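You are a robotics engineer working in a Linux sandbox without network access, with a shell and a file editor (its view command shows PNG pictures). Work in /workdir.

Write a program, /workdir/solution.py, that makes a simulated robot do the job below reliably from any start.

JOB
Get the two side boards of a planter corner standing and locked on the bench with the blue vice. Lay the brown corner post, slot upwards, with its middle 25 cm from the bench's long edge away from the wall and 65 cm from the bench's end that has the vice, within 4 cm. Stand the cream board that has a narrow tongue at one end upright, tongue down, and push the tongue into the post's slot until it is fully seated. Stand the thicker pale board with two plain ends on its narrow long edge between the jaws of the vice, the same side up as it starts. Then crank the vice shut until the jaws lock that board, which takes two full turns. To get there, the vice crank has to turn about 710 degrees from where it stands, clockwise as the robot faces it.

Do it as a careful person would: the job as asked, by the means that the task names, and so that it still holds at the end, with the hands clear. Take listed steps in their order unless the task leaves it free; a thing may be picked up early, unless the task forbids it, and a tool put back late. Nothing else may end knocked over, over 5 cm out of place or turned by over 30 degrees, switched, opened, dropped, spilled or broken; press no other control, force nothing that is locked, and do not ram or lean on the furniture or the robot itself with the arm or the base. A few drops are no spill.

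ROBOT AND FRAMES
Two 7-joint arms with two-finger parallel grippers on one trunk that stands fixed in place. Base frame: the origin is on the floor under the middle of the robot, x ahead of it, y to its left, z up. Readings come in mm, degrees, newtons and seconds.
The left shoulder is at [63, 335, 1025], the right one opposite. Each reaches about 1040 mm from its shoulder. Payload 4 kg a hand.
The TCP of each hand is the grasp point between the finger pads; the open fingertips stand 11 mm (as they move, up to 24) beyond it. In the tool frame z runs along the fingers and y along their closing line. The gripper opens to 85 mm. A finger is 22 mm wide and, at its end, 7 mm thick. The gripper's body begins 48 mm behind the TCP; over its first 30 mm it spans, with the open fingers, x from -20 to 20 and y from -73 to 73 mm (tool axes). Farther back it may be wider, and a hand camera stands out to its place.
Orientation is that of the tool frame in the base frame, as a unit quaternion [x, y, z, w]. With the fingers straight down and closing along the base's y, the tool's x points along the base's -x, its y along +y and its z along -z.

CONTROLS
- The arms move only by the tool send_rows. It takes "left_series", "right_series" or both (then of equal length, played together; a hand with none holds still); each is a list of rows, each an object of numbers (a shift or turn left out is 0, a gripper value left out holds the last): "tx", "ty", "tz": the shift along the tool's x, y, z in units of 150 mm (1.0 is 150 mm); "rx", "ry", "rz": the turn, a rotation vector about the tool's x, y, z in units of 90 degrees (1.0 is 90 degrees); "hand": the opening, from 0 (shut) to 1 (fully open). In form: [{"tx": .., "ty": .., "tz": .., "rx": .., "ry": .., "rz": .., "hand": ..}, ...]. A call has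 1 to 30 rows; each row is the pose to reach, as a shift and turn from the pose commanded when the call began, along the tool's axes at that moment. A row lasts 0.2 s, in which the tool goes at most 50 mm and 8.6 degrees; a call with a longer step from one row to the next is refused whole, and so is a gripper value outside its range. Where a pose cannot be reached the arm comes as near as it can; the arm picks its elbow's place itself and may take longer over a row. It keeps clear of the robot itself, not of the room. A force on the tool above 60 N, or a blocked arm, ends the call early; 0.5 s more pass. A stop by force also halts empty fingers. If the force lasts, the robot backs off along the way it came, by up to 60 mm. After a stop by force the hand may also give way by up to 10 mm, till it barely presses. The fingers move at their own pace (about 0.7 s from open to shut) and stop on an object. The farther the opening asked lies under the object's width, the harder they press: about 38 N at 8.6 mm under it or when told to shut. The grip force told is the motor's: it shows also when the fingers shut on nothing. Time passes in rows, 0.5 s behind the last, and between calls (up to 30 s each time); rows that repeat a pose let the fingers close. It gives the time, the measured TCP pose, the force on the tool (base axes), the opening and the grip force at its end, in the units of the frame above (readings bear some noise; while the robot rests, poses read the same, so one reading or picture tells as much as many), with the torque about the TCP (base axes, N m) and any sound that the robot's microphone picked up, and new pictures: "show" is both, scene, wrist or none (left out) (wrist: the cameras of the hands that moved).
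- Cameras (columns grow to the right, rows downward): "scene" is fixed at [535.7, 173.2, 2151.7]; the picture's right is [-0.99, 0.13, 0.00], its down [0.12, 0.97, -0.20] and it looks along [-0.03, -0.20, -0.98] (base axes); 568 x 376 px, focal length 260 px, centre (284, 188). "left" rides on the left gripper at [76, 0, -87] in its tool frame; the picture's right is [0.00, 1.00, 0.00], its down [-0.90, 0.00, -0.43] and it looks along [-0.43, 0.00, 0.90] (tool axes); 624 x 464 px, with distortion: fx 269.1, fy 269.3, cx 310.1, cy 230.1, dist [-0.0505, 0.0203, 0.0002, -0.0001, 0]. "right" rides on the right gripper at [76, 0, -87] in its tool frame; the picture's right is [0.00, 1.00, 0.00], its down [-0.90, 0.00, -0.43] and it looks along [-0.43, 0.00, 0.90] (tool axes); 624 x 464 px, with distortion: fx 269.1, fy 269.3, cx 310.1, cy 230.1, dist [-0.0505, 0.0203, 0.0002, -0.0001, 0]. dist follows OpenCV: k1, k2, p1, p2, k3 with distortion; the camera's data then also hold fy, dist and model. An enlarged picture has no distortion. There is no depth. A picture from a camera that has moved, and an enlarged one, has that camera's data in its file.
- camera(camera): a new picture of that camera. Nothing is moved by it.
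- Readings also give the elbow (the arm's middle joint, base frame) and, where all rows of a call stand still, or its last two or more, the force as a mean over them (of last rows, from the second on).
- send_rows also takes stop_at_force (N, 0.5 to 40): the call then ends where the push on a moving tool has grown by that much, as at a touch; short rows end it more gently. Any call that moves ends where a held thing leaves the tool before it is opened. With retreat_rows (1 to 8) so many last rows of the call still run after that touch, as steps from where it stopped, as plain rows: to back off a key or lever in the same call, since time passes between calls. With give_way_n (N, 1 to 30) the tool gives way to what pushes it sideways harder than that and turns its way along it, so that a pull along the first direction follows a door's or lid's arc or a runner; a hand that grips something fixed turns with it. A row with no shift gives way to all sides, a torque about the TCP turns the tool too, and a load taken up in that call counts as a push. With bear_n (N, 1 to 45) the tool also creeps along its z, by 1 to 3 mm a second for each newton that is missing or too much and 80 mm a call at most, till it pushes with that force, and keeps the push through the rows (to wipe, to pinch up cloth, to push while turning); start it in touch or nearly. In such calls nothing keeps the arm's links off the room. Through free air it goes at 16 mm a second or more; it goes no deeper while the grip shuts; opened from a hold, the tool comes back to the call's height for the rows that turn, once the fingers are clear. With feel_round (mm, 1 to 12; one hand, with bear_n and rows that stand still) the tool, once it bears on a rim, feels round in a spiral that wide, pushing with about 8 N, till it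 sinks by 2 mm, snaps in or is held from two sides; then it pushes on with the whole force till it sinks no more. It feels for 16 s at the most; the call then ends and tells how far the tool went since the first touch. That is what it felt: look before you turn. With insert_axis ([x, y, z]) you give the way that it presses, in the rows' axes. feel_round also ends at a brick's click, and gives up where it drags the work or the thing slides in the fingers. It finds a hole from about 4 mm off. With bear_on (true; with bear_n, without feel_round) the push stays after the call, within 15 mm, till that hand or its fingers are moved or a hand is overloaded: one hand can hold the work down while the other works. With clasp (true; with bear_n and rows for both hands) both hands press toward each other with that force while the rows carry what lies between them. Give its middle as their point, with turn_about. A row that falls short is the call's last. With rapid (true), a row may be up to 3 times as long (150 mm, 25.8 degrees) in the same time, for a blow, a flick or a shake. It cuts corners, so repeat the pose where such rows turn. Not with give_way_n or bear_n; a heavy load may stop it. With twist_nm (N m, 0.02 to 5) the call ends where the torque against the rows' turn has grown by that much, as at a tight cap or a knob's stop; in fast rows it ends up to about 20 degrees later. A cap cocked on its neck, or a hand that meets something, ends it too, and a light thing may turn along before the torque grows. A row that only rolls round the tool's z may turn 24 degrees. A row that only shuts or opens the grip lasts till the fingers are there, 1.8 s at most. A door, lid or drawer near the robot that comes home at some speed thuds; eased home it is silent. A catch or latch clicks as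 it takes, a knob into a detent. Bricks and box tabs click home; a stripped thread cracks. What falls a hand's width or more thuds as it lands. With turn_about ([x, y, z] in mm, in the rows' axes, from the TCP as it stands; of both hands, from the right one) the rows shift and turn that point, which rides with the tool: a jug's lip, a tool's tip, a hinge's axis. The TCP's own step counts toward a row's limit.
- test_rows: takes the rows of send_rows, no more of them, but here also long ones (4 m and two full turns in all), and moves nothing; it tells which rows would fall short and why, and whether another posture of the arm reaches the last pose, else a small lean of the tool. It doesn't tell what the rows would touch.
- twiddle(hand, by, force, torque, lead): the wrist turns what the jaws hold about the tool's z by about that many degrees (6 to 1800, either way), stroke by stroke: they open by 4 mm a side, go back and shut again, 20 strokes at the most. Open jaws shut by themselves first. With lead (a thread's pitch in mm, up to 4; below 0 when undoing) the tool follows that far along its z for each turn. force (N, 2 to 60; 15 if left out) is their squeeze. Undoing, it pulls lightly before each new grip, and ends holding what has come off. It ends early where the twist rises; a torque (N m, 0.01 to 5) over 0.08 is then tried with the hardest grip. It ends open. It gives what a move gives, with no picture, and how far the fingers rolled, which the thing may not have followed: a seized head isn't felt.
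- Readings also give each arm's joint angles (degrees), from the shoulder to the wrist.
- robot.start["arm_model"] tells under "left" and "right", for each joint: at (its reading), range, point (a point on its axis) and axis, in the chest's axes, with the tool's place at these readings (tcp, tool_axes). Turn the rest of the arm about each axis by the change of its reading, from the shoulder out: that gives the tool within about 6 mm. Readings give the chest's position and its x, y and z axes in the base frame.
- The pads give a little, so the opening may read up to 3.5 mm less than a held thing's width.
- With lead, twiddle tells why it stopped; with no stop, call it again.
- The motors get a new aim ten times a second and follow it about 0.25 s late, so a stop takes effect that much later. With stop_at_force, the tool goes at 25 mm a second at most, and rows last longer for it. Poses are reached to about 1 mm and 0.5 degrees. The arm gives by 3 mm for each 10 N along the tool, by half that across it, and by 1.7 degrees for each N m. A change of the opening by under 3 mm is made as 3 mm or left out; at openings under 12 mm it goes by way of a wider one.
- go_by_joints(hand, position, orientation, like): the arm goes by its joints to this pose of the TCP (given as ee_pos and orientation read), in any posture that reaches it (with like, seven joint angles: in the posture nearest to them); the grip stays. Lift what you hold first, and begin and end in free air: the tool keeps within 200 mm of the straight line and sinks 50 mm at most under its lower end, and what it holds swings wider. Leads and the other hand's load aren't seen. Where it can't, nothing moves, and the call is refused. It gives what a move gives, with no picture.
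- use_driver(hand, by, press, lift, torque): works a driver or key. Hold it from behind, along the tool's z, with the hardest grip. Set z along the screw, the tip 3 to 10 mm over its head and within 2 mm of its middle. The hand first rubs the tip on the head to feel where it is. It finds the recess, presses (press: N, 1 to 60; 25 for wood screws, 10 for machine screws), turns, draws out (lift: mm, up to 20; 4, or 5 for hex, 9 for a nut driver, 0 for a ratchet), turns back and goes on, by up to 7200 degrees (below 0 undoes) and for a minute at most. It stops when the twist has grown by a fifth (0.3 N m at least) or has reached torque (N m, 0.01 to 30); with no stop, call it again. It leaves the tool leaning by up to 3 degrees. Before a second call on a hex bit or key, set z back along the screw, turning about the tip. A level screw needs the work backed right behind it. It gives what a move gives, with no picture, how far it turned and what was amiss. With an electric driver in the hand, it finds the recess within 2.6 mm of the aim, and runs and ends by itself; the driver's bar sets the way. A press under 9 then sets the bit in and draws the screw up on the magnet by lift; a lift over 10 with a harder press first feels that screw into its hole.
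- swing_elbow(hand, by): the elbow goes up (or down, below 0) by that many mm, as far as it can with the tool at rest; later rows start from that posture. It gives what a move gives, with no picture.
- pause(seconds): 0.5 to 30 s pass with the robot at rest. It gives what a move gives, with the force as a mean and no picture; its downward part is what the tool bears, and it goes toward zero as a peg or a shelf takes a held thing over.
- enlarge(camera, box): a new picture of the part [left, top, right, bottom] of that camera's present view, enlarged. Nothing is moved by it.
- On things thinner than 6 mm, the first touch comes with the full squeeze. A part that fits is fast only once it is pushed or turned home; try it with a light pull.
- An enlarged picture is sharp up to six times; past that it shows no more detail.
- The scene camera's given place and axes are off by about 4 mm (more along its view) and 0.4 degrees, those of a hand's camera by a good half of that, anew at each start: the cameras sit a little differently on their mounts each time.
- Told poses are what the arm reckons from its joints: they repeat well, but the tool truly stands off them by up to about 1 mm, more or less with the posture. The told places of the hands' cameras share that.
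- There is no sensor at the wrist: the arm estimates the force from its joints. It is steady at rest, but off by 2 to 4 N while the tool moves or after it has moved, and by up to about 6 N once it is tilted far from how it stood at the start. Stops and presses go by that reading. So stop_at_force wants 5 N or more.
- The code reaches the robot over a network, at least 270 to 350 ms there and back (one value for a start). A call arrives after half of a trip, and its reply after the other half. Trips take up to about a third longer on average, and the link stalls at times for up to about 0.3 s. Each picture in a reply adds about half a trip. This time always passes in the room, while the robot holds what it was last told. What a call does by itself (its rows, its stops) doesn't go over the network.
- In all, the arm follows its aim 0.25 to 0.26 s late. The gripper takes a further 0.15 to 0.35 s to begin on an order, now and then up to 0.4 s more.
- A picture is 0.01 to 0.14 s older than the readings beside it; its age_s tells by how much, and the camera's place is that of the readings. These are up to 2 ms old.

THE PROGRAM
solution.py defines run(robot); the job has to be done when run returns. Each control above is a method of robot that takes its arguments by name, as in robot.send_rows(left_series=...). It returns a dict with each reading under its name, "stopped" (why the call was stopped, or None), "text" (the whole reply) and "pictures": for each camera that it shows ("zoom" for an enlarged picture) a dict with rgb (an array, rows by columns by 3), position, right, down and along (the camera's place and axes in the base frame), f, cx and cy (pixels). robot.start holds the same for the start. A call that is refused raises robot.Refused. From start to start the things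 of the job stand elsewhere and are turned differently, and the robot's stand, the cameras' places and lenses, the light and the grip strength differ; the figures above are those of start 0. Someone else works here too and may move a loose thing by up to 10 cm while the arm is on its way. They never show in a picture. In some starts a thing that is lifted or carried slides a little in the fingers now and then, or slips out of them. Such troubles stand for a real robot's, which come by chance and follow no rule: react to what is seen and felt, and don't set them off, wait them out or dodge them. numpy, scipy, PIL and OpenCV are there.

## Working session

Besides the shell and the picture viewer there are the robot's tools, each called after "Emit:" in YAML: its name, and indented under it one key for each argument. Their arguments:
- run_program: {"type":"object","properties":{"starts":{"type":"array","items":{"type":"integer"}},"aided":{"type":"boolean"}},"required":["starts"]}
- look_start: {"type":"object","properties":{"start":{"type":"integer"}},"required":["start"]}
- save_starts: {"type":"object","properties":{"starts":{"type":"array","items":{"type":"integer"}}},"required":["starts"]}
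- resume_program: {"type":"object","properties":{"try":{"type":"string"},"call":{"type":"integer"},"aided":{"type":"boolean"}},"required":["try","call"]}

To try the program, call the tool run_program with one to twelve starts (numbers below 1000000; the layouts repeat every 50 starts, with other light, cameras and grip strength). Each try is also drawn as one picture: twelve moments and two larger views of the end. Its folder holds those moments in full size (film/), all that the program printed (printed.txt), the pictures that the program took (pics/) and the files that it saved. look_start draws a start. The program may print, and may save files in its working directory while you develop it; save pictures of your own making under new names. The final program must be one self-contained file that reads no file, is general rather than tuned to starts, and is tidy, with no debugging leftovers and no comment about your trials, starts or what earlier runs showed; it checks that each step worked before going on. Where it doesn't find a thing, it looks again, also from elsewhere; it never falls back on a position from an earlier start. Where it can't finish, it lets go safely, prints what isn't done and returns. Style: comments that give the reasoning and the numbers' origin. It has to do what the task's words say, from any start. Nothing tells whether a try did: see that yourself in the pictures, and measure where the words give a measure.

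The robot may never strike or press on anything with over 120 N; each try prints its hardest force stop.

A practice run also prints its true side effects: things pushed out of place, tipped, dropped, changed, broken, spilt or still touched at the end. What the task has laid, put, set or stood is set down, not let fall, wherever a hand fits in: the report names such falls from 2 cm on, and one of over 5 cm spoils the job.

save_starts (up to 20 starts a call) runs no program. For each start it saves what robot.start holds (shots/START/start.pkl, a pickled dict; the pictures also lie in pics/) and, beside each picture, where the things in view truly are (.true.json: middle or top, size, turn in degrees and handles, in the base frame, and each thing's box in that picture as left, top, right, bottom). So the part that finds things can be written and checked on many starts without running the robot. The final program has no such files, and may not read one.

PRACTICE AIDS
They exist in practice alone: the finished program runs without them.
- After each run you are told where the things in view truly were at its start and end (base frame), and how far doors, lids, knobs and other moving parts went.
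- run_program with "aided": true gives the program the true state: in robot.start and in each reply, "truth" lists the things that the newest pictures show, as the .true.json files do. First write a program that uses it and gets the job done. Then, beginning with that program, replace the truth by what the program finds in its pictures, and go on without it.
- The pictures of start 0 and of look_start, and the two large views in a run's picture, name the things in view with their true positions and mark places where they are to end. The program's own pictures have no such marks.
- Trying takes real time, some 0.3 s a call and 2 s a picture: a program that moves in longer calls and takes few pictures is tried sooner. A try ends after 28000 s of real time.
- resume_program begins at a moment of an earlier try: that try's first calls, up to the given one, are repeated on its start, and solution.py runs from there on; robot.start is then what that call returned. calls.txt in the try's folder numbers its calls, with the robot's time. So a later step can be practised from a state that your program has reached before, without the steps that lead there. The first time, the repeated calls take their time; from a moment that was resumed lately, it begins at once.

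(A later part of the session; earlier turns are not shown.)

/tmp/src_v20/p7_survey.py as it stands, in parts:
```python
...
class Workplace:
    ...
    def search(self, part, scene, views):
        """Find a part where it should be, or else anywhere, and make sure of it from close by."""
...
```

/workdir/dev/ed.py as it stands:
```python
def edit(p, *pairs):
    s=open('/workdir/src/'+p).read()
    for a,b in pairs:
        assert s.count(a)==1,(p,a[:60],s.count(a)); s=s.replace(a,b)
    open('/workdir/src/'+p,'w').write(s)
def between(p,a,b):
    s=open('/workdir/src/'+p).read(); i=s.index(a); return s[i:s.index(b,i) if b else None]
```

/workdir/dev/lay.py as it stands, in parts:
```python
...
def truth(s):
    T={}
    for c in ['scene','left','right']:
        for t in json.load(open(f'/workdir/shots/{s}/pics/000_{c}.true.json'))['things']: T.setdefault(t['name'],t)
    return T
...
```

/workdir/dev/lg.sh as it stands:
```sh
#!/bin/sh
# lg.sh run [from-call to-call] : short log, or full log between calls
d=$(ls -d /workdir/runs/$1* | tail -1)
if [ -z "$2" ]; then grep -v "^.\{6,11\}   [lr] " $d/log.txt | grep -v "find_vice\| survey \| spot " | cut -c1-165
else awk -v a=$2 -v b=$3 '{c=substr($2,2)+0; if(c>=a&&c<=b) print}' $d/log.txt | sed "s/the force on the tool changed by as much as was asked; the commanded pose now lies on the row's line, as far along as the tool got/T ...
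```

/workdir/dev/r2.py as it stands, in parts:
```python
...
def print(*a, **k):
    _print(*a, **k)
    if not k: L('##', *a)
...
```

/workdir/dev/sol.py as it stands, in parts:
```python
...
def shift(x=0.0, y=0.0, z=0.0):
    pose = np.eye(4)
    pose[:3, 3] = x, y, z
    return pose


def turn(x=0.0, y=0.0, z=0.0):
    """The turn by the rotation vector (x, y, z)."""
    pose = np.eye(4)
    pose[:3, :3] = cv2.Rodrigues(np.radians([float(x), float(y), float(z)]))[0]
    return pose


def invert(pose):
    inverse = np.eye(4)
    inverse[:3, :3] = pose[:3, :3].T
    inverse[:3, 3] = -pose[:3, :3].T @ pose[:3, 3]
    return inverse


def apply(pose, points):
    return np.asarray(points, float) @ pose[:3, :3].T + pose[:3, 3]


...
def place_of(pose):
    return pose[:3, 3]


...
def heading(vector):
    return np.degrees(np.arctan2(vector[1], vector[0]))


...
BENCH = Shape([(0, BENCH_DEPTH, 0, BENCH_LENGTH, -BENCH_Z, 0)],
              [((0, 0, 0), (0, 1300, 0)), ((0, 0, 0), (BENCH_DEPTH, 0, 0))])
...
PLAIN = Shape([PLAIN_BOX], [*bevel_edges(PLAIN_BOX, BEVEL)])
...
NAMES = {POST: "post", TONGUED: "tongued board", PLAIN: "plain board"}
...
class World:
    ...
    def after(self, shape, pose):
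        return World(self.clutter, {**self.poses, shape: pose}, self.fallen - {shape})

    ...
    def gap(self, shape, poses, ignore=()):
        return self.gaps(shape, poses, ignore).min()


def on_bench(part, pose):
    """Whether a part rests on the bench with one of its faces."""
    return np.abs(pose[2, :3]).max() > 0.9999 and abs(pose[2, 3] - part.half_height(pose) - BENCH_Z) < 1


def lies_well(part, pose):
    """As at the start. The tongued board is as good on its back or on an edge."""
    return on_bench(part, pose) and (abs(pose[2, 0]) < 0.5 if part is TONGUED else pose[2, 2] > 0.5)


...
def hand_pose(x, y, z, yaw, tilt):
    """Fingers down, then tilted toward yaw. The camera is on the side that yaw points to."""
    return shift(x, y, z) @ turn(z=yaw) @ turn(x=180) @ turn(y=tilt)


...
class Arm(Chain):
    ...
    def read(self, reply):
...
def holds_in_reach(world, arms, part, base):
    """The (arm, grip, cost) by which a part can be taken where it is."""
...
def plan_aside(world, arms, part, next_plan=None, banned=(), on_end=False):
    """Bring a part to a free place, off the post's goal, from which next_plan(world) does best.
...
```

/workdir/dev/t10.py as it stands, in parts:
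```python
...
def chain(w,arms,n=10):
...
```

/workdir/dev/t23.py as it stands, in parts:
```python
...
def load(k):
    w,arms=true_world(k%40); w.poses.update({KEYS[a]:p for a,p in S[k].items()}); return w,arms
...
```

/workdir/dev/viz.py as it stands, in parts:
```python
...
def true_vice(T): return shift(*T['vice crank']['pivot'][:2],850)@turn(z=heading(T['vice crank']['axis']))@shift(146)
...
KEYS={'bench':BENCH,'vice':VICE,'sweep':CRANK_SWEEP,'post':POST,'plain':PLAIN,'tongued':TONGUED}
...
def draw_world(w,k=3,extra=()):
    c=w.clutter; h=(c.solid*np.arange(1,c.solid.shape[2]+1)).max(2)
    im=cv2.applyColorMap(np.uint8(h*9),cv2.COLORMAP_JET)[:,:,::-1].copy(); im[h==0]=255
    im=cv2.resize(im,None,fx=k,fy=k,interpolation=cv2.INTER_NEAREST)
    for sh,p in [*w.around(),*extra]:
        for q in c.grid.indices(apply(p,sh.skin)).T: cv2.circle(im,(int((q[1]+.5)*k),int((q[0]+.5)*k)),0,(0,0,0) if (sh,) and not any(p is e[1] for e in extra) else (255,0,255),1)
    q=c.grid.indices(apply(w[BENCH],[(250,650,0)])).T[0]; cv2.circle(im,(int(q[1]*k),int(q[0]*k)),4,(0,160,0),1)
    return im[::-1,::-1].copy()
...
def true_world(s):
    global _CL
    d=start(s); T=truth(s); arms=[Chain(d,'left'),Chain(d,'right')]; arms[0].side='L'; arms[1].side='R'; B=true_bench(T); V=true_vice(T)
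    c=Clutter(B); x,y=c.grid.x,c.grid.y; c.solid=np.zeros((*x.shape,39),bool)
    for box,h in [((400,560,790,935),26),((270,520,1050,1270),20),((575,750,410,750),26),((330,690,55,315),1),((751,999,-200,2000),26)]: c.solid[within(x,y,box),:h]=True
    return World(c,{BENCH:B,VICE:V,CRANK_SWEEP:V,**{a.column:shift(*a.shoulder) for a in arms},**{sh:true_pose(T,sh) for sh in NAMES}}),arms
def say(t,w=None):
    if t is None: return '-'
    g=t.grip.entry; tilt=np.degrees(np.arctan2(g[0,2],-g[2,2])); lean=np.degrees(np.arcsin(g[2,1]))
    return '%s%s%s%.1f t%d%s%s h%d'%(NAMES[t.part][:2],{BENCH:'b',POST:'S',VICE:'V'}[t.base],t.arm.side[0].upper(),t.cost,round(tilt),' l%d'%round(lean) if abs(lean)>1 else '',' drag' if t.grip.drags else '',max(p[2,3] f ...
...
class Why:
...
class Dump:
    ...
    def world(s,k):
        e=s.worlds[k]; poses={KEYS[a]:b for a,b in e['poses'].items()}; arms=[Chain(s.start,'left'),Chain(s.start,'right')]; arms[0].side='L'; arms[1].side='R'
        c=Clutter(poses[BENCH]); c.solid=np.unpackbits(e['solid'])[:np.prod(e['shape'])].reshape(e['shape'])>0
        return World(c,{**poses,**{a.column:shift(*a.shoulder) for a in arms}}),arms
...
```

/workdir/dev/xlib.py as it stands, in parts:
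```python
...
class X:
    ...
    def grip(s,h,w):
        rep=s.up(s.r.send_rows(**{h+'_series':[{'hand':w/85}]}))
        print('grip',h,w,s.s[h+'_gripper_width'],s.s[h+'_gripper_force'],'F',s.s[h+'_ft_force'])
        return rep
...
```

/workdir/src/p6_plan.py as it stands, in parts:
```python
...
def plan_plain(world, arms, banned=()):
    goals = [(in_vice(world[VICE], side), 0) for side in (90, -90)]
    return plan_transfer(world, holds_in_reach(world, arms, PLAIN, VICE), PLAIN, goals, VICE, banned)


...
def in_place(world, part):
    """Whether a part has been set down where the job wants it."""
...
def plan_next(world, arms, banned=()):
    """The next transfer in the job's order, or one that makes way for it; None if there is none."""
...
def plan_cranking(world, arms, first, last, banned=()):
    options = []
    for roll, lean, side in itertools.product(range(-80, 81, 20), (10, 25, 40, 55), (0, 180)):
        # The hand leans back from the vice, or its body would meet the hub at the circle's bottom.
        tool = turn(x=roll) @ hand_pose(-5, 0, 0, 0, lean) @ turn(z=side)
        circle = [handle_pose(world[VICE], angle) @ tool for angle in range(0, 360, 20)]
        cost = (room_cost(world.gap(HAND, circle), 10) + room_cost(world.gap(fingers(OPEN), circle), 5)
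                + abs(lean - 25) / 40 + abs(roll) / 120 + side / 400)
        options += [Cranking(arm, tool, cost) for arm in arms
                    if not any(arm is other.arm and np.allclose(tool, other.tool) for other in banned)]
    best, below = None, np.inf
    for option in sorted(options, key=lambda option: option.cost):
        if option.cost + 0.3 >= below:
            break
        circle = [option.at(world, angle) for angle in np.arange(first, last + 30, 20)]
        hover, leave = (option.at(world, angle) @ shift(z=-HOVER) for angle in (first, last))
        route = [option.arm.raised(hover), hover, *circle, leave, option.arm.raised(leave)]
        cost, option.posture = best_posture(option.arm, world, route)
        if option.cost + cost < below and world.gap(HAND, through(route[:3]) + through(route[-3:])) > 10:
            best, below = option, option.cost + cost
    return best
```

View /workdir/runs/026_start36/film.png

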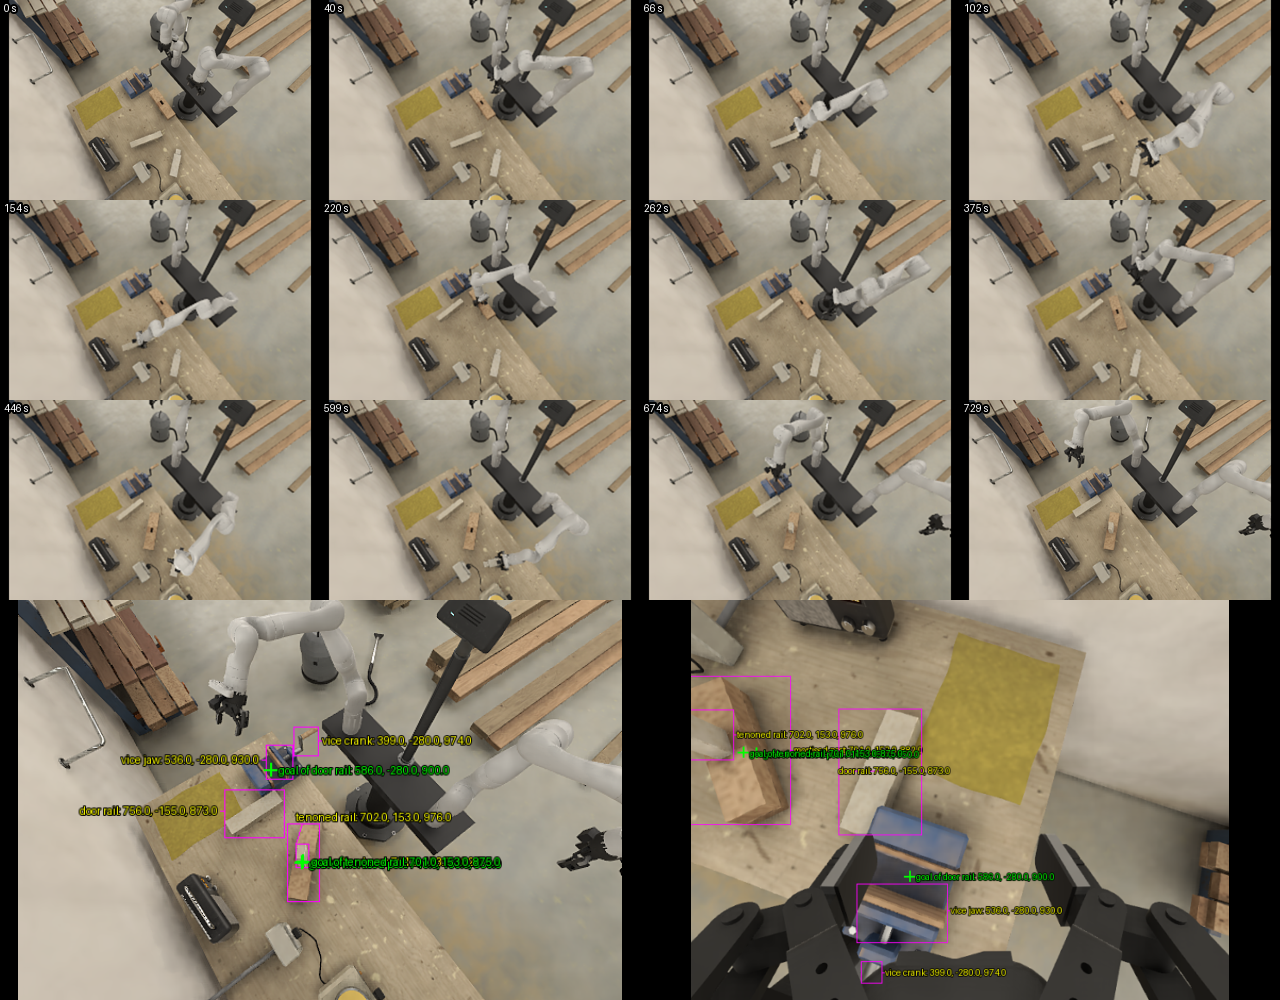

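```bash
cd /workdir/dev; cat viz.py; sh lg.sh 026_start36 228 246; sh lg.sh 026_start36 66 80
```

```text
from sol import *
import pickle,time
from lay import truth
np.set_printoptions(suppress=True,precision=1,linewidth=200)
def start(s): return pickle.load(open(f'/workdir/shots/{s}/start.pkl','rb'))
def true_vice(T): return shift(*T['vice crank']['pivot'][:2],850)@turn(z=heading(T['vice crank']['axis']))@shift(146)
TN={POST:'mortised post',TONGUED:'tenoned rail',PLAIN:'door rail'}
def true_pose(T,sh): t=T[TN[sh]]; return shift(*t['centre'][:2],850+sh.size[2]/2)@turn(z=t['yaw'])
def overlay(pic,view,items,size=400,pad=15):
    P=np.vstack([view.project(apply(p,sh.marks)) for sh,p,_ in items]).clip(0,view.extent); lo=P.min(0)-pad; hi=P.max(0)+pad; k=size/(hi-lo).max(); c=(lo+hi)/2
    M=np.array([[k,0,size/2-k*c[0]],[0,k,size/2-k*c[1]]]); im=cv2.warpAffine(pic['rgb'],M,(size,size),flags=cv2.INTER_CUBIC)
    for sh,p,col in items:
        pts=apply(p,sh.marks); ok=~sh.hides(p,view.eye,pts,-.4)&view.sees(pts)
        for q in view.project(pts[ok])@M[:,:2].T+M[:,2]: cv2.circle(im,tuple(np.int32(q*16)),12,col,-1,cv2.LINE_AA,4)
    return im
def tile(ims,cols,out='/workdir/view/a.png'):
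    ims=list(ims)
    while len(ims)%cols: ims.append(0*ims[0])
    cv2.imwrite(out,np.vstack([np.hstack(ims[i:i+cols]) for i in range(0,len(ims),cols)])[:,:,::-1])
def tool_of(d,c):
    tool=shift(*d[c+'_ee_pos']); tool[:3,:3]=Rotation.from_quat(d[c+'_orientation']).as_matrix(); return tool
def true_bench(T): return true_vice(T)@shift(-131,-220)
KEYS={'bench':BENCH,'vice':VICE,'sweep':CRANK_SWEEP,'post':POST,'plain':PLAIN,'tongued':TONGUED}
def load_survey(path):
    d=pickle.load(open(path+'/survey.pkl','rb')); poses={KEYS[k]:v for k,v in d['poses'].items()}; views=[]
    for e in d['views']:
        v=View.__new__(View); v.__dict__.update(e); v.colour=np.float32(v.colour); v.blinds=[(s,p) for p in e['blinds'] for s in (PALM,fingers(85))]; views.append(v)
    w=World(Clutter(poses[BENCH]),poses)
    return w,views
def draw_world(w,k=3,extra=()):
    c=w.clutter; h=(c.solid*np.arange(1,c.solid.shape[2]+1)).max(2)
    im=cv2.applyColorMap(np.uint8(h*9),cv2.COLORMAP_JET)[:,:,::-1].copy(); im[h==0]=255
    im=cv2.resize(im,None,fx=k,fy=k,interpolation=cv2.INTER_NEAREST)
    for sh,p in [*w.around(),*extra]:
        for q in c.grid.indices(apply(p,sh.skin)).T: cv2.circle(im,(int((q[1]+.5)*k),int((q[0]+.5)*k)),0,(0,0,0) if (sh,) and not any(p is e[1] for e in extra) else (255,0,255),1)
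    q=c.grid.indices(apply(w[BENCH],[(250,650,0)])).T[0]; cv2.circle(im,(int(q[1]*k),int(q[0]*k)),4,(0,160,0),1)
    return im[::-1,::-1].copy()
def rgb_of(v):
    l,r,y=np.moveaxis(v.colour,2,0); g=l-(r-y)/3; return np.uint8(np.clip(np.exp(np.dstack([g+r,g,g-y]))-8,0,255))
def hand_view(d,c):
    p=d['pictures'][c]; v=View(p); tool=tool_of(d,c)
    f=fit_edges(v,FINGERTIPS,tool,(7,7,7,0,0,0),pivot=tool)
    return View(p,shift(*(place_of(tool)-place_of(f.pose))@v.pose[:3,:3]),[(PALM,tool),(fingers(85),tool)]),(invert(tool)@f.pose)[:3,3]
_CL=None
def true_world(s):
    global _CL
    d=start(s); T=truth(s); arms=[Chain(d,'left'),Chain(d,'right')]; arms[0].side='L'; arms[1].side='R'; B=true_bench(T); V=true_vice(T)
    c=Clutter(B); x,y=c.grid.x,c.grid.y; c.solid=np.zeros((*x.shape,39),bool)
    for box,h in [((400,560,790,935),26),((270,520,1050,1270),20),((575,750,410,750),26),((330,690,55,315),1),((751,999,-200,2000),26)]: c.solid[within(x,y,box),:h]=True
    return World(c,{BENCH:B,VICE:V,CRANK_SWEEP:V,**{a.column:shift(*a.shoulder) for a in arms},**{sh:true_pose(T,sh) for sh in NAMES}}),arms
def say(t,w=None):
    if t is None: return '-'
    g=t.grip.entry; tilt=np.degrees(np.arctan2(g[0,2],-g[2,2])); lean=np.degrees(np.arcsin(g[2,1]))
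    return '%s%s%s%.1f t%d%s%s h%d'%(NAMES[t.part][:2],{BENCH:'b',POST:'S',VICE:'V'}[t.base],t.arm.side[0].upper(),t.cost,round(tilt),' l%d'%round(lean) if abs(lean)>1 else '',' drag' if t.grip.drags else '',max(p[2,3] for p in t.carry)-t.carry[0][2,3])+(' END' if abs(t.goal[2,0])>.5 and t.base is BENCH else '')
import sys,collections
class Why:
    "count the lines at which planner functions return inf"
    def __enter__(s):
        s.c=collections.Counter()
        def prof(f,ev,arg):
            if ev=='return' and f.f_code.co_filename.endswith('sol.py') and f.f_code.co_name in('check','best_posture','trace','room_cost'):
                n=f.f_code.co_name
                if n=='trace':
                    if not len(arg):
                        L=f.f_locals; k=arg.shape[1]/len(L['poses']); m=L.get('moved'); j=tuple(sorted(set(L['self'].room(m).argmin(1)[L['self'].room(m).min(1)<=3]+1))) if m is not None and len(m) else 'ik'
                        s.c['trace%.1f:%s'%(k,''.join(map(str,j)))]+=1
                    return
                v=arg[0] if isinstance(arg,tuple) else arg
                s.c[n+(':%d'%(f.f_back.f_lineno if n=='room_cost' else f.f_lineno) if v==np.inf else ' ok')]+=1
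        sys.setprofile(prof); return s
    def __exit__(s,*a): sys.setprofile(None); print(dict(s.c.most_common(12)))
KEYS.update(slot=SLOT,tips=FINGERTIPS,palm=PALM)
import glob as _g
class Dump:
        if not path.startswith('/'): path=sorted(_g.glob('/workdir/runs/'+path+'*'))[-1]
        s.path=path; s.__dict__.update(pickle.load(open(path+'/dump.pkl','rb')))
    def view(s,n):
        (pic,cor,tool,opening),pose=s.views[n]
        v=View(pic,cor,[(PALM,tool[0]),(fingers(round(min(opening,85))),tool[0])] if tool else [])
        v.pose=pose; v.eye=place_of(pose); v.pic=pic; v.tool=tool[0] if tool else None; return v
    def of(s,n,who=None): return [f for f in s.fits if f['n']==n and (f['who']==who if who else f['who'] not in('find_part','<listcomp>'))]
    def draw(s,n,items=None,k=1):
        v=s.view(n); im=cv2.resize(v.pic['rgb'],None,fx=k,fy=k,interpolation=cv2.INTER_CUBIC)
        if items is None: items=[(KEYS[f['shape']],f['out'],c) for f,c in zip(s.of(n)[::-1],[(255,0,0),(0,0,255),(0,200,0),(255,0,255)]) if f['out'] is not None]
        for sh,p,col in items:
            pts=apply(p,sh.marks); ok=~sh.hides(p,v.eye,pts,-.4)&v.sees(pts)
            for q in (v.project(pts[ok])+.5)*k-.5: cv2.circle(im,tuple(np.int32(q*16)),14,col,-1,cv2.LINE_AA,4)
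        cv2.putText(im,str(n),(4,14),0,.5,(255,0,255),1)
        return im
    def world(s,k):
        e=s.worlds[k]; poses={KEYS[a]:b for a,b in e['poses'].items()}; arms=[Chain(s.start,'left'),Chain(s.start,'right')]; arms[0].side='L'; arms[1].side='R'
        c=Clutter(poses[BENCH]); c.solid=np.unpackbits(e['solid'])[:np.prod(e['shape'])].reshape(e['shape'])>0
        return World(c,{**poses,**{a.column:shift(*a.shoulder) for a in arms}}),arms
def pad(im,h=464,w=624):
    k=min(h/im.shape[0],w/im.shape[1]); im=cv2.resize(im,None,fx=k,fy=k,interpolation=cv2.INTER_AREA) if abs(k-1)>1e-3 else im
    o=np.zeros((h,w,3),np.uint8); o[:im.shape[0],:im.shape[1]]=im[:h,:w]; return o
  657 c228 fit 50 track plain sup 0.76 ends 0.86 by [ 2.6 -2.5  0. ] [ 0.   0.  -0.1] err [-1.6  1.   0. ] yaw 0.2 tilt 0/0.0
  660 c230   r 1  {'hand': 0.7411764705882353} [ 691.7 -108.1 1022.5] F [-0.9  0.4 -0.6] w 63.3 0.1  
  662 c231   r 10 feel  [ 711.  -103.   982.2] F [-1.6  0.1  0.6] w 63.3 0.1  
  662 c232 fit 51 track plain sup 0.73 ends 0.81 by [-0.   0.6  0. ] [0.  0.  0.1] err [-1.5  0.4  0. ] yaw 0.3 tilt 0/0.0
  666 c233   r 14 feel  [ 744.7 -102.7  927.6] F [-1.2  0.6 -0.1] w 63.3 0.0  
  669 c234   r 1  {'hand': 0.0} [ 744.3 -102.3  927.1] F [-1.1  0.3  0.8] w 45.3 44.7 HELD doo [-15   0  40] z885 t0 
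  670 c235   r 2   [ 744.4 -100.5  956.7] F [-1.5  1.   0.6] w 33.3 1.5 HELD doo [-36  55  76] z873 t89 stopped in row 2 (right hand): the held thing left the tool; the commanded pose is now the measu
  670 c235 ## Trying again: the right hand was stopped (stopped in row 2 (right hand): the held thing left the tool; the commanded pose is now the measured one).
  671 c236   r 5   [ 743.1 -100.6  960.1] F [-0.7  1.2  0.2] w 0.0 33.5 HELD doo [-37  55  79] z873 t89 stopped in row 1 (right hand): the held thing left the tool; the commanded pose is now the measu
  674 c237   r 10   [ 609.2 -145.5 1220.2] F [-0.4  0.  -0.8] w 0.0 33.4 HELD doo [-11  60 372] z873 t89 
  676 c238   r 1  {'hand': 1.0} [ 609.4 -145.4 1220.2] F [-0.9  0.  -0.2] w 84.9 0.0  
  683 c240 spot 52 post sup 0.83 ends 0.78 err [-5.2 -0.2  0.5] yaw 0.8 tilt 0/0.0
  697 c246 spot 53 plain NONE
  697 c246 spot 54 plain NONE
  697 c246 fit 53 track plain sup 0.95 ends 0.92 by [-0.3 -0.   0.5] [-0.  -0.1 -0. ] err [-3.1  1.6 -0.5] yaw 1.1 tilt 89/90.0
  697 c246 PLAN - 53s
  697 c246 PLAN - 54s
  697 c246 ## Giving up: no way is left to stand the plain board in the vice.
  211 c66 fit 16 track post sup 0.89 ends 0.95 by [ 2.  -0.1  0. ] [ 0.   0.  -0.1] err [ 0.4 -0.1  0.5] yaw -0.3 tilt 0/0.0
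  213 c68   l 1  {'hand': 1.0} [ 493.8  -22.7 1002.6] F [-0.2 -0.4  0.3] w 85.2 0.0  
  216 c69   l 11 feel  [494.5  -9.8 958.1] F [-0.8 -0.1  0.3] w 85.2 0.0  
  216 c70 fit 17 track post sup 0.96 ends 0.95 by [-0.  -0.1  0. ] [0. 0. 0.] err [ 0.4 -0.1  0.5] yaw -0.3 tilt 0/0.0
  220 c71   l 14 feel  [495.4   9.  895.9] F [-0.9  0.5  0.9] w 85.2 0.1  
  223 c72   l 1  {'hand': 0.0} [495.    8.4 896.8] F [-1.4  1.1  4. ] w 80.1 44.8 HELD mor [-4  0 14] z882 t0 
  224 c73   l 2   [495.5   7.  925.2] F [-1.4  0.2 -7.6] w 80.1 44.3 HELD mor [-5  0 13] z911 t0 
  227 c74   l 12   [702.2 153.8 934.5] F [-1.  -0.4  0.1] w 80.1 0.1  
  228 c75   l 1   [702.4 152.5 933.1] F [-0.5 -0.1 -7.3] w 78.9 42.7 HELD mor [-14   1  45] z886 t1 
  232 c76   l 12   [494.8   5.6 929.8] F [-0.5  0.7  4.2] w 78.9 43.4 HELD mor [-14   0  45] z883 t0 
  233 c77   l 16 feel  [493.6   5.6 929.9] F [-1.2 -1.2 -3.3] w 79.2 44.7 HELD mor [-14   0  45] z883 t0 stopped in row 3 (left hand): TOUCH
  233 c77 ## Trying again: the left hand was stopped (it fell short).
  234 c78   l 1  {'hand': 1.0} [495.9   6.5 929.9] F [-0.1  0.1 -0.1] w 85.2 0.1  
  236 c79   l 5   [494.2 -10.  992.2] F [0.1 1.5 0.3] w 85.2 0.1  
  239 c80   l 8   [ 494.8  -10.4 1220.2] F [ 0.7 -0.4  0.5] w 85.2 0.0  
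```

```bash
cd /workdir/dev; sh lg.sh 026_start1 118 190 | cut -c1-175
```

```text
  373 c118 spot 30 post sup 0.91 ends 0.90 err [-4.3  1.   0.5] yaw -0.3 tilt 0/0.0
  373 c118 PLAN crank left 0.5 [0.42, -0.0, -0.91] 2s
  387 c120   l 5   [ 381.3   60.7 1109.6] F [ 0.5 -0.8  0.6] w 85.2 0.0  
  390 c123   l 2   [ 394.4   73.3 1069.2] F [ 0.8 -1.1 -0.6] w 85.2 0.0  
  394 c124   l 14 feel  [ 414.8   92.7 1009.4] F [-0.4 -1.9  0.9] w 85.2 0.1  
  396 c125   l 1  {'hand': 0.0} [ 416.5   91.1 1010.1] F [ 2.6 -2.1 -1.3] w 23.5 40.6 HELD doo [-175    4  163] z935 t0 
  400 c126   l 12   [474.5  32.8 926.2] F [ 3.8 -3.6  6.4] w 23.3 40.2 HELD doo [-210   86   88] z935 t0 
  403 c127   l 12   [427.8  79.3 818.4] F [-0.5 -1.1 -0.2] w 23.3 31.0 HELD doo [-255   19  -13] z935 t0 stopped in row 12 (left hand): the force on the tool passed its limit 
  403 c127 ## Trying again: the hand lost the crank after 168 degrees.
  404 c128   l 1  {'hand': 0.7058823529411765} [428.6  78.2 819.7] F [-0.1 -0.8  0.1] w 60.0 0.1  
  406 c129   l 5   [410.2  58.4 879.5] F [ 0.3 -0.6 -0.9] w 60.0 0.0  
  410 c130   l 12   [ 411.1   58.1 1219.9] F [-0.3 -1.1  0.8] w 60.0 0.1  
  411 c131   l 1  {'hand': 1.0} [ 411.    57.9 1219.4] F [-0.3 -1.1  0.9] w 85.2 0.0  
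  420 c133 spot 32 post sup 0.91 ends 0.90 err [-4.3  1.   0.5] yaw -0.3 tilt 0/0.0
  420 c133 PLAN crank left 0.6 [0.64, -0.0, -0.77] 2s
  435 c135   l 10   [374.6  32.2 925.3] F [ 0.3 -1.8 -1.1] w 85.2 0.0  
  435 c136 ## Trying again: the crank's handle is not to be seen under the hand.
  437 c137   l 5   [344.2   3.3 975.4] F [ 0.6 -1.2 -0.7] w 85.2 0.2  
  440 c138   l 9   [ 344.6    2.4 1220.6] F [-1.5 -0.6  0.5] w 85.2 0.0  
  441 c139   l 1  {'hand': 1.0} [ 344.4    2.4 1220.4] F [-0.3 -1.6  0.5] w 85.2 0.1  
  450 c141 spot 34 post sup 0.91 ends 0.90 err [-4.4  1.   0.5] yaw -0.3 tilt 0/0.0
  450 c141 PLAN crank left 0.8 [0.82, -0.0, -0.57] 2s
  466 c143   l 11   [361.3  18.  905. ] F [-0.5 -1.5 -0.5] w 85.2 0.1  
  469 c146   l 2   [375.4  57.6 877.3] F [ 0.6 -3.3 -1.1] w 85.2 0.0  
  472 c147   l 13 feel  [412.7  94.9 840.7] F [-0.1 -2.3 -0.7] w 85.2 0.1  
  474 c148   l 1  {'hand': 0.0} [411.7  91.5 840.6] F [ 0.  -5.7 -1.5] w 23.5 41.1 HELD doo [210  -1 134] z935 t0 
  478 c149   l 12   [355.6 148.1 922.1] F [  9.4 -14.9 -13.1] w 23.5 41.1 HELD doo [145  79 180] z935 t0 
  481 c150   l 12   [ 408.9   96.2 1013.7] F [-12.6   4.    6.7] w 23.5 40.7 HELD doo [ 66   9 233] z935 t0 
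  484 c151   l 12   [473.1  32.  929.3] F [-1.6 -3.9  7.8] w 23.3 40.4 HELD doo [135 -84 188] z935 t0 
  487 c152   l 12   [414.   89.7 819.2] F [  8.9  -3.5 -30.3] w 25.7 29.6 HELD doo [233  -3 119] z935 t0 
  491 c153   l 12   [356.8 146.7 920.5] F [ 12.2 -16.5 -17.6] w 25.7 29.8 HELD doo [151  79 185] z935 t0 
  494 c154   l 10   [398.6  99.4 984. ] F [  3.2   1.8 -45.3] w 24.7 32.6 HELD doo [110  10 223] z935 t0 
  495 c155   l 1   [398.6  99.  984.2] F [  3.7   4.6 -46.5] w 24.5 33.3 HELD doo [111  11 223] z935 t0 
  496 c156   l 1   [398.6  98.5 984.7] F [  3.7   6.  -47.1] w 24.0 34.0 HELD doo [112  12 223] z935 t0 
  497 c157   l 1   [399.   97.9 984.9] F [  3.8   5.6 -47.8] w 24.0 34.2 HELD doo [112  12 223] z935 t0 
  498 c158   l 1   [399.3  97.4 985. ] F [  5.    5.9 -47.8] w 24.0 35.0 HELD doo [112  15 222] z935 t0 
  499 c159   l 1   [399.6  97.  985.3] F [  3.9   7.6 -46.9] w 24.0 34.4 HELD doo [112  17 223] z935 t0 
  500 c160   l 1   [399.8  96.8 985.4] F [  3.5   7.1 -45.5] w 24.0 34.3 HELD doo [112  19 223] z935 t0 
  501 c161   l 1   [400.3  96.2 985.4] F [  3.2   7.9 -45.2] w 24.0 34.4 HELD doo [113  19 222] z935 t0 
  502 c162   l 1   [400.9  95.6 985.4] F [  1.5   8.7 -43.9] w 24.5 33.4 HELD doo [113  21 222] z935 t0 
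  503 c163   l 1   [401.7  94.7 985.5] F [ -1.2  12.7 -38.4] w 24.5 33.7 HELD doo [114  21 221] z935 t0 
  504 c164   l 1   [402.4  93.8 985.8] F [ -4.1  18.7 -33. ] w 24.5 33.4 HELD doo [115  22 221] z935 t0 
  506 c165   l 1   [403.   93.1 985.7] F [  3.    1.1 -21. ] w 24.7 32.8 HELD doo [116  23 220] z935 t0 stopped in row 1 (left hand): the arm was blocked (hand on something ou
  506 c165 ## Trying again: the hand lost the crank after 710 degrees.
  508 c166   l 1  {'hand': 0.7058823529411765} [403.   93.1 985.8] F [-0.2 -0.7 -2.4] w 60.5 0.1  
  510 c167   l 5   [ 370.3   53.2 1026.7] F [ 1.  -0.8 -1.5] w 60.5 0.1  
  513 c168   l 9   [ 370.1   53.4 1220.9] F [-0.2 -1.4 -0.6] w 60.5 0.1  
  514 c169   l 1  {'hand': 1.0} [ 370.2   53.3 1220.1] F [-0.6 -2.4 -0.6] w 85.2 0.1  
  523 c171 spot 36 post sup 0.91 ends 0.90 err [-4.3  1.   0.5] yaw -0.3 tilt 0/0.0
  523 c171 PLAN crank left 0.6 [0.42, -0.31, -0.85] 2s
  538 c173   l 4   [ 348.5   93.  1103.5] F [-0.3 -2.9 -0.1] w 85.2 0.0  
  540 c176   l 2   [ 374.6   94.3 1064.5] F [ 0.  -1.4 -0.1] w 85.2 0.0  
  544 c177   l 13 feel  [ 408.1   99.2 1008.5] F [-1.  -1.9  1. ] w 85.2 0.0  
  546 c178   l 1  {'hand': 0.0} [ 408.5   98.6 1009.8] F [-0.2 -3.8 -0.1] w 23.3 40.4 HELD doo [-184   19  166] z935 t0 
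  547 c179   l 1   [ 408.5   98.6 1009.8] F [-8.   1.7  1.2] w 23.3 40.7 HELD doo [-184   18  166] z935 t0 
  548 c180   l 1   [ 408.6   98.5 1009.8] F [-15.9   6.3   2.7] w 23.3 40.7 HELD doo [-184   17  167] z935 t0 
  549 c181   l 1   [ 409.4   97.6 1009.6] F [-20.4  14.4   6.3] w 23.3 40.3 HELD doo [-183   17  167] z935 t0 
  550 c182   l 1   [ 409.9   96.9 1009.7] F [-23.6  16.3   8.1] w 23.3 40.7 HELD doo [-183   17  168] z935 t0 
  551 c183   l 1   [ 409.9   96.9 1009.7] F [ 3.2 -2.5 -0.2] w 23.3 40.3 HELD doo [-183   17  168] z935 t0 
  553 c184   l 1  {'hand': 1.0} [ 408.4   97.6 1010. ] F [-0.1 -1.2 -0.6] w 84.7 0.1  
  556 c185   l 6   [ 353.5   85.8 1104.5] F [-0.3 -1.5 -1.7] w 84.7 0.1  
  558 c186   l 4   [ 367.8   73.7 1219.5] F [-0.2 -0.8 -0.8] w 84.7 0.1  
  568 c188 spot 38 post sup 0.91 ends 0.90 err [-4.3  1.   0.5] yaw -0.3 tilt 0/0.0
  568 c188 ## The job is done.
```

```bash
cd /workdir/dev; cat > t30.py <<'EOF'
from viz import *
D=Dump('026_start36'); w,arms=D.world(-1); w.fallen={PLAIN}
print(w[PLAIN].round(2), lies_well(PLAIN,w[PLAIN]), on_bench(PLAIN,w[PLAIN]))
for a,g,c in holds_in_reach(w,arms,PLAIN,BENCH):
    T=w[PLAIN]@g.entry; print(a.side, place_of(T), T[:3,2].round(2).tolist(), T[:3,0].round(2).tolist(), round(c,2), g.drags)
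with Why(): p=plan_aside(w,arms,PLAIN,None,(),on_end=True); print(say(p), p and p.goal.round(1))
cv2.imwrite('/workdir/view/a.png',draw_world(w,4)[:,:,::-1])
EOF
python3 t30.py; for r in 025_start32 024_start38; do echo $r; sed -n '/PLAN crank/,$p' /workdir/runs/$r/log.txt | grep " [lr] 1[0-9] " | cut -c1-120; done
```

```text
[[   1.    -0.     0.   752.9]
 [   0.     0.    -1.  -153.4]
 [   0.     1.     0.   872.5]
 [   0.     0.     0.     1. ]] False True
R [ 751.3 -153.4  879.6] [0.26, 0.0, -0.97] [0.97, 0.01, 0.26] 0.86 False
R [ 751.3 -153.4  879.6] [0.26, 0.0, -0.97] [-0.97, -0.01, -0.26] 0.86 False
- None
{'room_cost ok': 219, 'check:1160': 83, 'best_posture:1047': 78, 'room_cost:1250': 45, 'trace0.4:4': 44, 'trace0.5:4': 25, 'best_posture:1054': 7, 'trace0.8:4': 4, 'best_posture ok': 2, 'trace0.5:6': 2, 'check:1178': 2, 'trace0.9:': 1}
025_start32
  362 c130   l 13 {'stop_at_force': 10}  [ 358.2 -230.7 1009.6] F [-1.4 -0.4  1.3] w 85.3 0.1  
  368 c132   l 12   [ 358.1 -313.1  927.9] F [ 1.6 -0.8  6.6] w 23.1 31.2 HELD doo [-206   84   90] z935 t0 
  371 c133   l 12   [ 356.8 -219.7  818.4] F [  2.7  -4.9 -15.7] w 23.1 21.8 HELD doo [-254   -8  -13] z935 t0 
  374 c134   l 12   [ 357.1 -152.3  926. ] F [  2.2 -17.5  -6.3] w 23.1 21.8 HELD doo [-208  -78   88] z935 t0 
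  377 c135   l 12   [ 355.7 -227.   984.6] F [ -3.8   6.2 -13.5] w 24.8 20.9 HELD doo [-189   -5  140] z935 t0 
  381 c136   l 12   [ 358.3 -310.4  928.2] F [-2.9  8.   4.7] w 23.5 20.8 HELD doo [-212   80   91] z935 t0 
  383 c137   l 12   [ 356.  -303.3  861.1] F [ 0.2 -1.4  0.4] w 24.1 21.0 HELD doo [-243   76   29] z935 t0 stopped in r
  390 c140   l 11   [ 285.7 -202.9 1219.7] F [-1.1 -0.1 -0.5] w 59.8 0.1  
  419 c149   l 13 {'stop_at_force': 10}  [ 358.3 -304.6  888.2] F [-1.9  0.  -0.5] w 84.7 0.0  
  424 c151   l 12   [ 356.9 -194.7  848.1] F [-0.7 -8.6 -1.4] w 23.5 31.7 HELD doo [-243  -60   35] z935 t0 
  428 c152   l 12   [ 356.3 -150.4  953.6] F [ 0.2 -4.  -9.6] w 23.1 31.7 HELD doo [-199  -66  137] z935 t0 
024_start38
  487 c170   l 13 {'stop_at_force': 10}  [ 519.4   55.4 1009.9] F [-2.5  0.9  0.7] w 85.1 0.0  
  492 c172   l 12   [579.3  -4.6 927.6] F [0.  1.  9.1] w 23.1 34.8 HELD doo [-208   84   91] z935 t0 
  495 c173   l 12   [512.7  62.7 818.7] F [ -0.5  -1.9 -26.9] w 24.1 24.3 HELD doo [-255   -8   -9] z935 t0 
  499 c174   l 12   [466.  110.8 925.4] F [ 15.  -12.8  -7.8] w 23.1 24.7 HELD doo [-208  -79   88] z935 t0 
  502 c175   l 12   [515.2  59.1 988. ] F [ -9.3   1.7 -24.1] w 25.1 29.6 HELD doo [-186   -7  144] z935 t0 
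  505 c176   l 12   [578.1  -5.4 931. ] F [-4.5 -2.7  7.5] w 23.1 34.7 HELD doo [-212   85   97] z935 t0 
  508 c177   l 12   [515.8  57.  833. ] F [ -2.2  -6.7 -12.1] w 23.1 34.4 HELD doo [-257   -2    8] z935 t0 
  512 c178   l 12   [462.  111.9 927.7] F [ 2.3 -9.8 -1.5] w 23.8 34.7 HELD doo [-219  -80   95] z935 t0 
```

```bash
cd /workdir/dev; cat > cr2.py <<'EOF'
import re,glob,sys
from viz import *
for d in sorted(sum((glob.glob('/workdir/runs/'+a+'*') for a in sys.argv[1:]),[])):
    s=int(d.split('start')[1]); V=true_vice(truth(s%50)); txt=open(d+'/log.txt').read()
    if 'PLAN crank' not in txt: continue
    seg=txt.split('PLAN crank')[1]; name=seg.split('\n')[0][:32]
    L=seg.split("'hand': 0.0")[1].split("{'hand'")[0].split('\n')
    out=[]
    for l in L[:-1][:9]:
        m=re.search(r'\[([^\]]*)\] F \[([^\]]*)\] w (\S+) (\S+)',l)
        if m:
            x,y,z=apply(invert(V),np.array(m[1].split(),float)); F=np.array(m[2].split(),float)
            out.append('%3.0f/%3.0f'%(np.hypot(y,z-75)-85,F[2]))
            g=m[4] if len(out)==1 else g
    print(d[-2:],name[:1+5],name[11:].split(']')[0][-13:].ljust(13),g,' '.join(out))
EOF
python3 cr2.py 022 023 024 025 026
```

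```text
10  left   -0.31, -0.85 29.3   2/  1   0/  6   0/ -2  -2/ -4   2/  4   1/  5   2/ -2  -2/ -9   5/  3
11  left   -0.31, -0.85 39.7   2/  3  -0/  9   3/ -0  -1/ -2   4/  5  -1/  5   1/ -4  -1/ -6   9/  6
12  left   -0.31, -0.85 21.6   1/  2  -0/  3   2/ -2  -1/ -5   2/  2  -1/  4   0/ -0  -0/ -2   6/  3
t2  left   -0.31, -0.85 40.6   1/ -1   0/  7   3/  2  -2/ -7   3/  5   0/  9   3/ -0  -1/ -6   5/  5
t8  left   -0.58, -0.69 42.3   2/  3   3/ 10  -3/  4   4/ -7   1/ -1   2/ 11  -6/  1   6/ -7   7/  4
t9  left  , -0.0, -0.91 21.3   0/  2  -3/  4   4/ -1  -1/ -4   2/  6  -3/  4   4/ -7  -1/ -6   8/  9
13  left  , -0.0, -0.91 31.9  -0/  0  -2/  5   4/ -4  -2/ -6   4/  4  -2/  6   3/ -8  -3/-10   8/  7
14  right , 0.58, -0.69 38.9   2/  2  -1/  4   5/-10  -3/ -5   8/ 15  -0/  4   6/-20  -5/-12   3/-13
15  left   -0.31, -0.85 30.8   3/ -1  -1/  1   1/ -2   1/ -6   2/  1  -1/  2  -0/ -3   1/ -2   8/  4
16  left   -0.31, -0.85 23.6   1/  1   0/  4   1/ -0  -2/ -5   2/  2  -0/  6  -0/ -1  -1/ -3   7/  5
17  left   -0.31, -0.85 23.0   1/ -1  -1/  4   1/ -2  -1/ -6   3/  1  -1/  5   0/ -5  -0/ -9   7/  4
18  left  , -0.0, -0.91 26.7  -0/ -2  -3/  5   5/ -5  -2/ -3   3/  5  -3/  5   4/-11  -2/ -9   8/  7
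19  left   -0.31, -0.85 34.8   3/  2  -0/  7   1/ -0  -1/ -4   4/  5  -1/  8  -0/ -1  -0/ -5   7/  3
20  left  , -0.0, -0.91 31.1   1/ -1  -3/  8  17/-32  -3/ -2   5/  6  -2/  8   3/-10  -2/-12   5/ -2
21  left  , -0.0, -0.91 26.0   0/  0  -2/  4   4/ -4  -3/ -6   5/  5  -2/  5   2/ -9  -3/-10   9/ 13
22  left   -0.31, -0.85 35.4   1/ -1   1/  6   3/ -2  -1/ -6   3/  2   0/  4   3/ -1  -1/ -5   4/  3
24  left  , -0.0, -0.91 37.7   1/  1  -2/  8   8/-11  -2/ -3   5/ 11  -2/ 10   8/-14  -2/ -8   8/ 13
30  left  , -0.0, -0.91 35.0   1/  1  -3/  7   9/-12  -2/  0   4/  5  -3/  8   5/-12  -2/ -9   8/  6
38  left  , -0.0, -0.91 34.9   1/  2  -2/  9  22/-27  -6/ -8 -22/-24  -2/  8   7/-12  -2/ -2   9/  8
23  left  , -0.0, -0.91 32.0   0/  1  -2/  6   5/ -1  -2/ -3   6/  6  -2/  5   4/ -6  -2/-10  12/  9
25  left  , -0.0, -0.91 30.5  -1/  0  -2/  6   5/ -4  -3/ -8   4/  8  -2/  5   4/ -9  -3/-10   7/ 12
26  left  , -0.0, -0.91 40.5   0/  2  -3/  8   5/ -5  -2/ -3   5/ 10  -2/ 10   4/-10  -3/ -8  11/ 18
27  left   -0.31, -0.85 31.7   2/  0  -0/  6   1/  1  -1/ -6   4/  5  -1/  6  -0/  2  -0/ -3   9/ 10
28  left   -0.31, -0.85 36.7   2/  2   1/  5   4/ -0  -2/ -9   3/  2  -0/  5   1/  0  -1/ -5   8/  4
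29  left   -0.31, -0.85 25.2   2/  2  -0/  8   0/ -1  -1/ -5   3/  2  -1/  6  -2/  0  -0/ -6   7/  6
31  left   -0.31, -0.85 33.8   2/  2  -0/  8   2/  2  -1/ -3   4/  8  -1/  7   1/ -2  -1/ -5   8/  9
32  left  , -0.0, -0.91 32.0  -0/  2  -2/  7  22/-16  -7/ -6 -25/-14  -5/  5  12/  0
t0  left   -0.31, -0.85 37.7   2/  1   0/  4   2/ -0  -1/ -4   3/  2  -0/  4   1/ -1  -0/ -2   8/  5
t1  left  , -0.0, -0.91 40.6   0/ -1  -3/  6  23/ -0
33  left   -0.31, -0.85 24.3   2/  2   0/  7   2/  0  -2/ -3   2/  4  -0/  7   1/ -1  -1/ -2   7/  6
34  left   -0.31, -0.85 34.6   2/ -0   1/  6   3/ -1  -2/-10   2/  4   1/  6   2/ -2  -2/ -9   6/  3
35  left  , -0.0, -0.91 21.8   0/  1  -2/  7   6/ -1  -2/ -1   5/  6  -2/  5   2/ -6  -2/ -8   9/ 10
37  left   -0.31, -0.85 26.3   2/ -2   0/  4   1/ -0  -1/ -6   3/  0  -0/  3  -0/ -2   0/ -8   8/  5
39  left  , -0.0, -0.91 38.5   0/  0  -3/ 10  22/-34  -6/-10 -20/-36  -3/  8  10/-22  -2/ -3   9/  7
```

```bash
cd /workdir/dev; cat t23.py; echo ------; cat t28.py; echo -----; cat par.sh; echo ----; cat x1.py; echo ----; cat t10.py; grep -h -B0 -A1 "left the tool; the comm" ../runs/02[2-6]*/log.txt | grep HELD | grep "left the tool" | grep -o "HELD.*t[0-9]* " | awk '{print $2,$(NF-1),$NF}' | sort | uniq -c | head -0
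```

```text
from viz import *
from t10 import chain
S={**pickle.load(open('/tmp/s1.pkl','rb')),**pickle.load(open('/tmp/s2.pkl','rb'))}
def load(k):
    w,arms=true_world(k%40); w.poses.update({KEYS[a]:p for a,p in S[k].items()}); return w,arms
if __name__=='__main__':
  for k in eval(sys.argv[1]):
    w,arms=load(k); print(k,chain(w,arms),flush=True)
------
# a board is pushed away from the robot (+-70 deg) as the hand first comes for it; k<40 tongued, else plain
from viz import *
from t10 import chain
import os
def state(k):
    s=k%40; part=(TONGUED,PLAIN)[k//40%2]; rng=np.random.default_rng(k); w,arms=true_world(s)
    f='/tmp/st28_%d.pkl'%k
    if os.path.exists(f):
        w.poses.update({KEYS[a]:p for a,p in pickle.load(open(f,'rb')).items()}); return w,arms
    g='/tmp/chain_%d.pkl'%s
    if not os.path.exists(g):
        steps=[]; v=w
        while not all(in_place(v,p) for p in NAMES):
            p=plan_next(v,arms); steps.append((NAMES[p.part],p.goal)); v=v.after(p.part,p.goal)
        pickle.dump(steps,open(g,'wb'))
    for name,goal in pickle.load(open(g,'rb')):
        q=[a for a in NAMES if NAMES[a]==name][0]
        if q is part: break
        w=w.after(q,goal)
    for n in range(1000):
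        a=np.radians(heading(w[part][:2,3]-arms[0].shoulder[:2])+rng.uniform(-70,70)*(1+n/200)); p=shift(*rng.uniform(50,100)*np.array([np.cos(a),np.sin(a)]))@w[part]
        if w.gap(part,[p],[part,BENCH])>10 and apply(invert(w[BENCH])@p,part.skin)[:,0].min()>0: break
    w=w.after(part,p); pickle.dump({a:w[KEYS[a]] for a in ('post','plain','tongued')},open(f,'wb')); return w,arms
if __name__=='__main__':
  for k in eval(sys.argv[1]):
    w,arms=state(k); print('%3d'%k+chain(w,arms),flush=True)
-----
export OMP_NUM_THREADS=1 OPENBLAS_NUM_THREADS=1
python3 $1 "list($2)[0::2]" > /tmp/a.txt 2>&1 &  python3 $1 "list($2)[1::2]" > /tmp/b.txt 2>&1; wait; cat /tmp/a.txt /tmp/b.txt | sort -n -s -k1,1
----

_grips = grips
def grips(part, base):
    g = _grips(part, base)
    if (part, base) == (TONGUED, BENCH):
        return [replace(x, cost=x.cost - 4 - (2 if abs(x.entry[2, 1]) > .15 and _S.get('steep') else 0)) if x.drawn is not x.entry else x for x in g]
    return g
_run2 = run
def run(robot):
    _S['steep'] = [t for t in robot.start['truth'] if t['name'] == 'tenoned rail'][0]['centre'][0] < 400
    _run2(robot)
----
from viz import *
import sys
def chain(w,arms,n=10):
    out=''; t0=time.time()
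    for k in range(n):
        if all(in_place(w,p) for p in NAMES): break
        p=plan_next(w,arms); out+=' | '+say(p)
        if p is None: out+=' FAIL'; break
        w=w.after(p.part,p.goal)
    else: out+=' LOOP'
    return out+' %.0fs'%(time.time()-t0)
if __name__=='__main__':
  for s in eval(sys.argv[1]):
    w,arms=true_world(s); print('%2d '%s+chain(w,arms),flush=True)
```

```bash
cd /workdir/dev; cat > /tmp/e.py <<'EOF'
import sys; sys.path.insert(0,'/workdir/dev')
from ed import *
edit('p6_plan.py',
('''        tool = turn(x=roll) @ hand_pose(-5, 0, 0, 0, lean) @ turn(z=side)
''','''        # The handle creeps 5 mm to and fro on the pads, and behind them the fingers would curl
        # round it and draw it in. So it is held 6 mm nearer to the fingertips.
        tool = turn(x=roll) @ hand_pose(-2, 0, 0, 0, lean) @ turn(z=side) @ shift(z=-6)
'''))
EOF
python3 /tmp/e.py; sh build.sh
cat > t31.py <<'EOF'
# the plain board (k<80) lands on its side somewhere along its way to the vice
from viz import *
from t10 import chain
import os
def state(k):
    s=k%40; rng=np.random.default_rng(k); w,arms=true_world(s); f='/tmp/st31_%d.pkl'%k
    if not os.path.exists(f):
        g='/tmp/chain_%d.pkl'%s
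        if not os.path.exists(g):
            steps=[]; v=w
            while not all(in_place(v,p) for p in NAMES):
                p=plan_next(v,arms); steps.append((NAMES[p.part],p.goal)); v=v.after(p.part,p.goal)
            pickle.dump(steps,open(g,'wb'))
        for name,goal in pickle.load(open(g,'rb'))[:-1]:
            w=w.after([a for a in NAMES if NAMES[a]==name][0],goal)
        plan=plan_plain(w,arms)
        for n in range(1000):
            c=plan.carry[int(rng.uniform(0,1)**1.5*len(plan.carry))]@invert(plan.grip.tool); sg=rng.choice((-1,1))
            p=shift(*c[:2,3],850+22.5)@turn(z=heading(c[:,0])+rng.normal(0,5))@shift(0,-sg*rng.uniform(40,70))@turn(x=90*sg)
            if w.gap(PLAIN,[p],[PLAIN,BENCH])>3 and apply(invert(w[BENCH])@p,PLAIN.skin)[:,0].min()>-60: break
        w=w.after(PLAIN,p); pickle.dump({a:w[KEYS[a]] for a in ('post','plain','tongued')},open(f,'wb'))
    w.poses.update({KEYS[a]:p for a,p in pickle.load(open(f,'rb')).items()}); w.fallen={PLAIN}; return w,arms
if __name__=='__main__':
  for k in eval(sys.argv[1]):
    w,arms=state(k); print('%3d'%k,(invert(w[BENCH])@w[PLAIN])[:2,3].astype(int),chain(w,arms),flush=True)
EOF
ls /tmp/chain_* | wc -l; timeout 570 sh par.sh t31.py "range(24)"
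```

```text
40
```

```bash
cat /tmp/a.txt /tmp/b.txt | sort -n; pkill -f t31.py
```

```text
  0 [289 510]  | - FAIL 313s
  1 [450 527]  | - FAIL 365s
  2 [ 51 478]  | plbL1.5 t-90 l90 h93 END | plbL2.3 t-15 h6 | plVR0.5 t0 h45 111s
  3 [  9 867]  | plbL1.4 t-90 l-90 h92 END | plbL1.8 t-15 h7 | plVR2.0 t-45 h60 74s
  4 [195 431]  | plbL1.5 t-90 l-90 h0 END | plbR2.2 t-15 h7 | plVR0.9 t0 h45 78s
```

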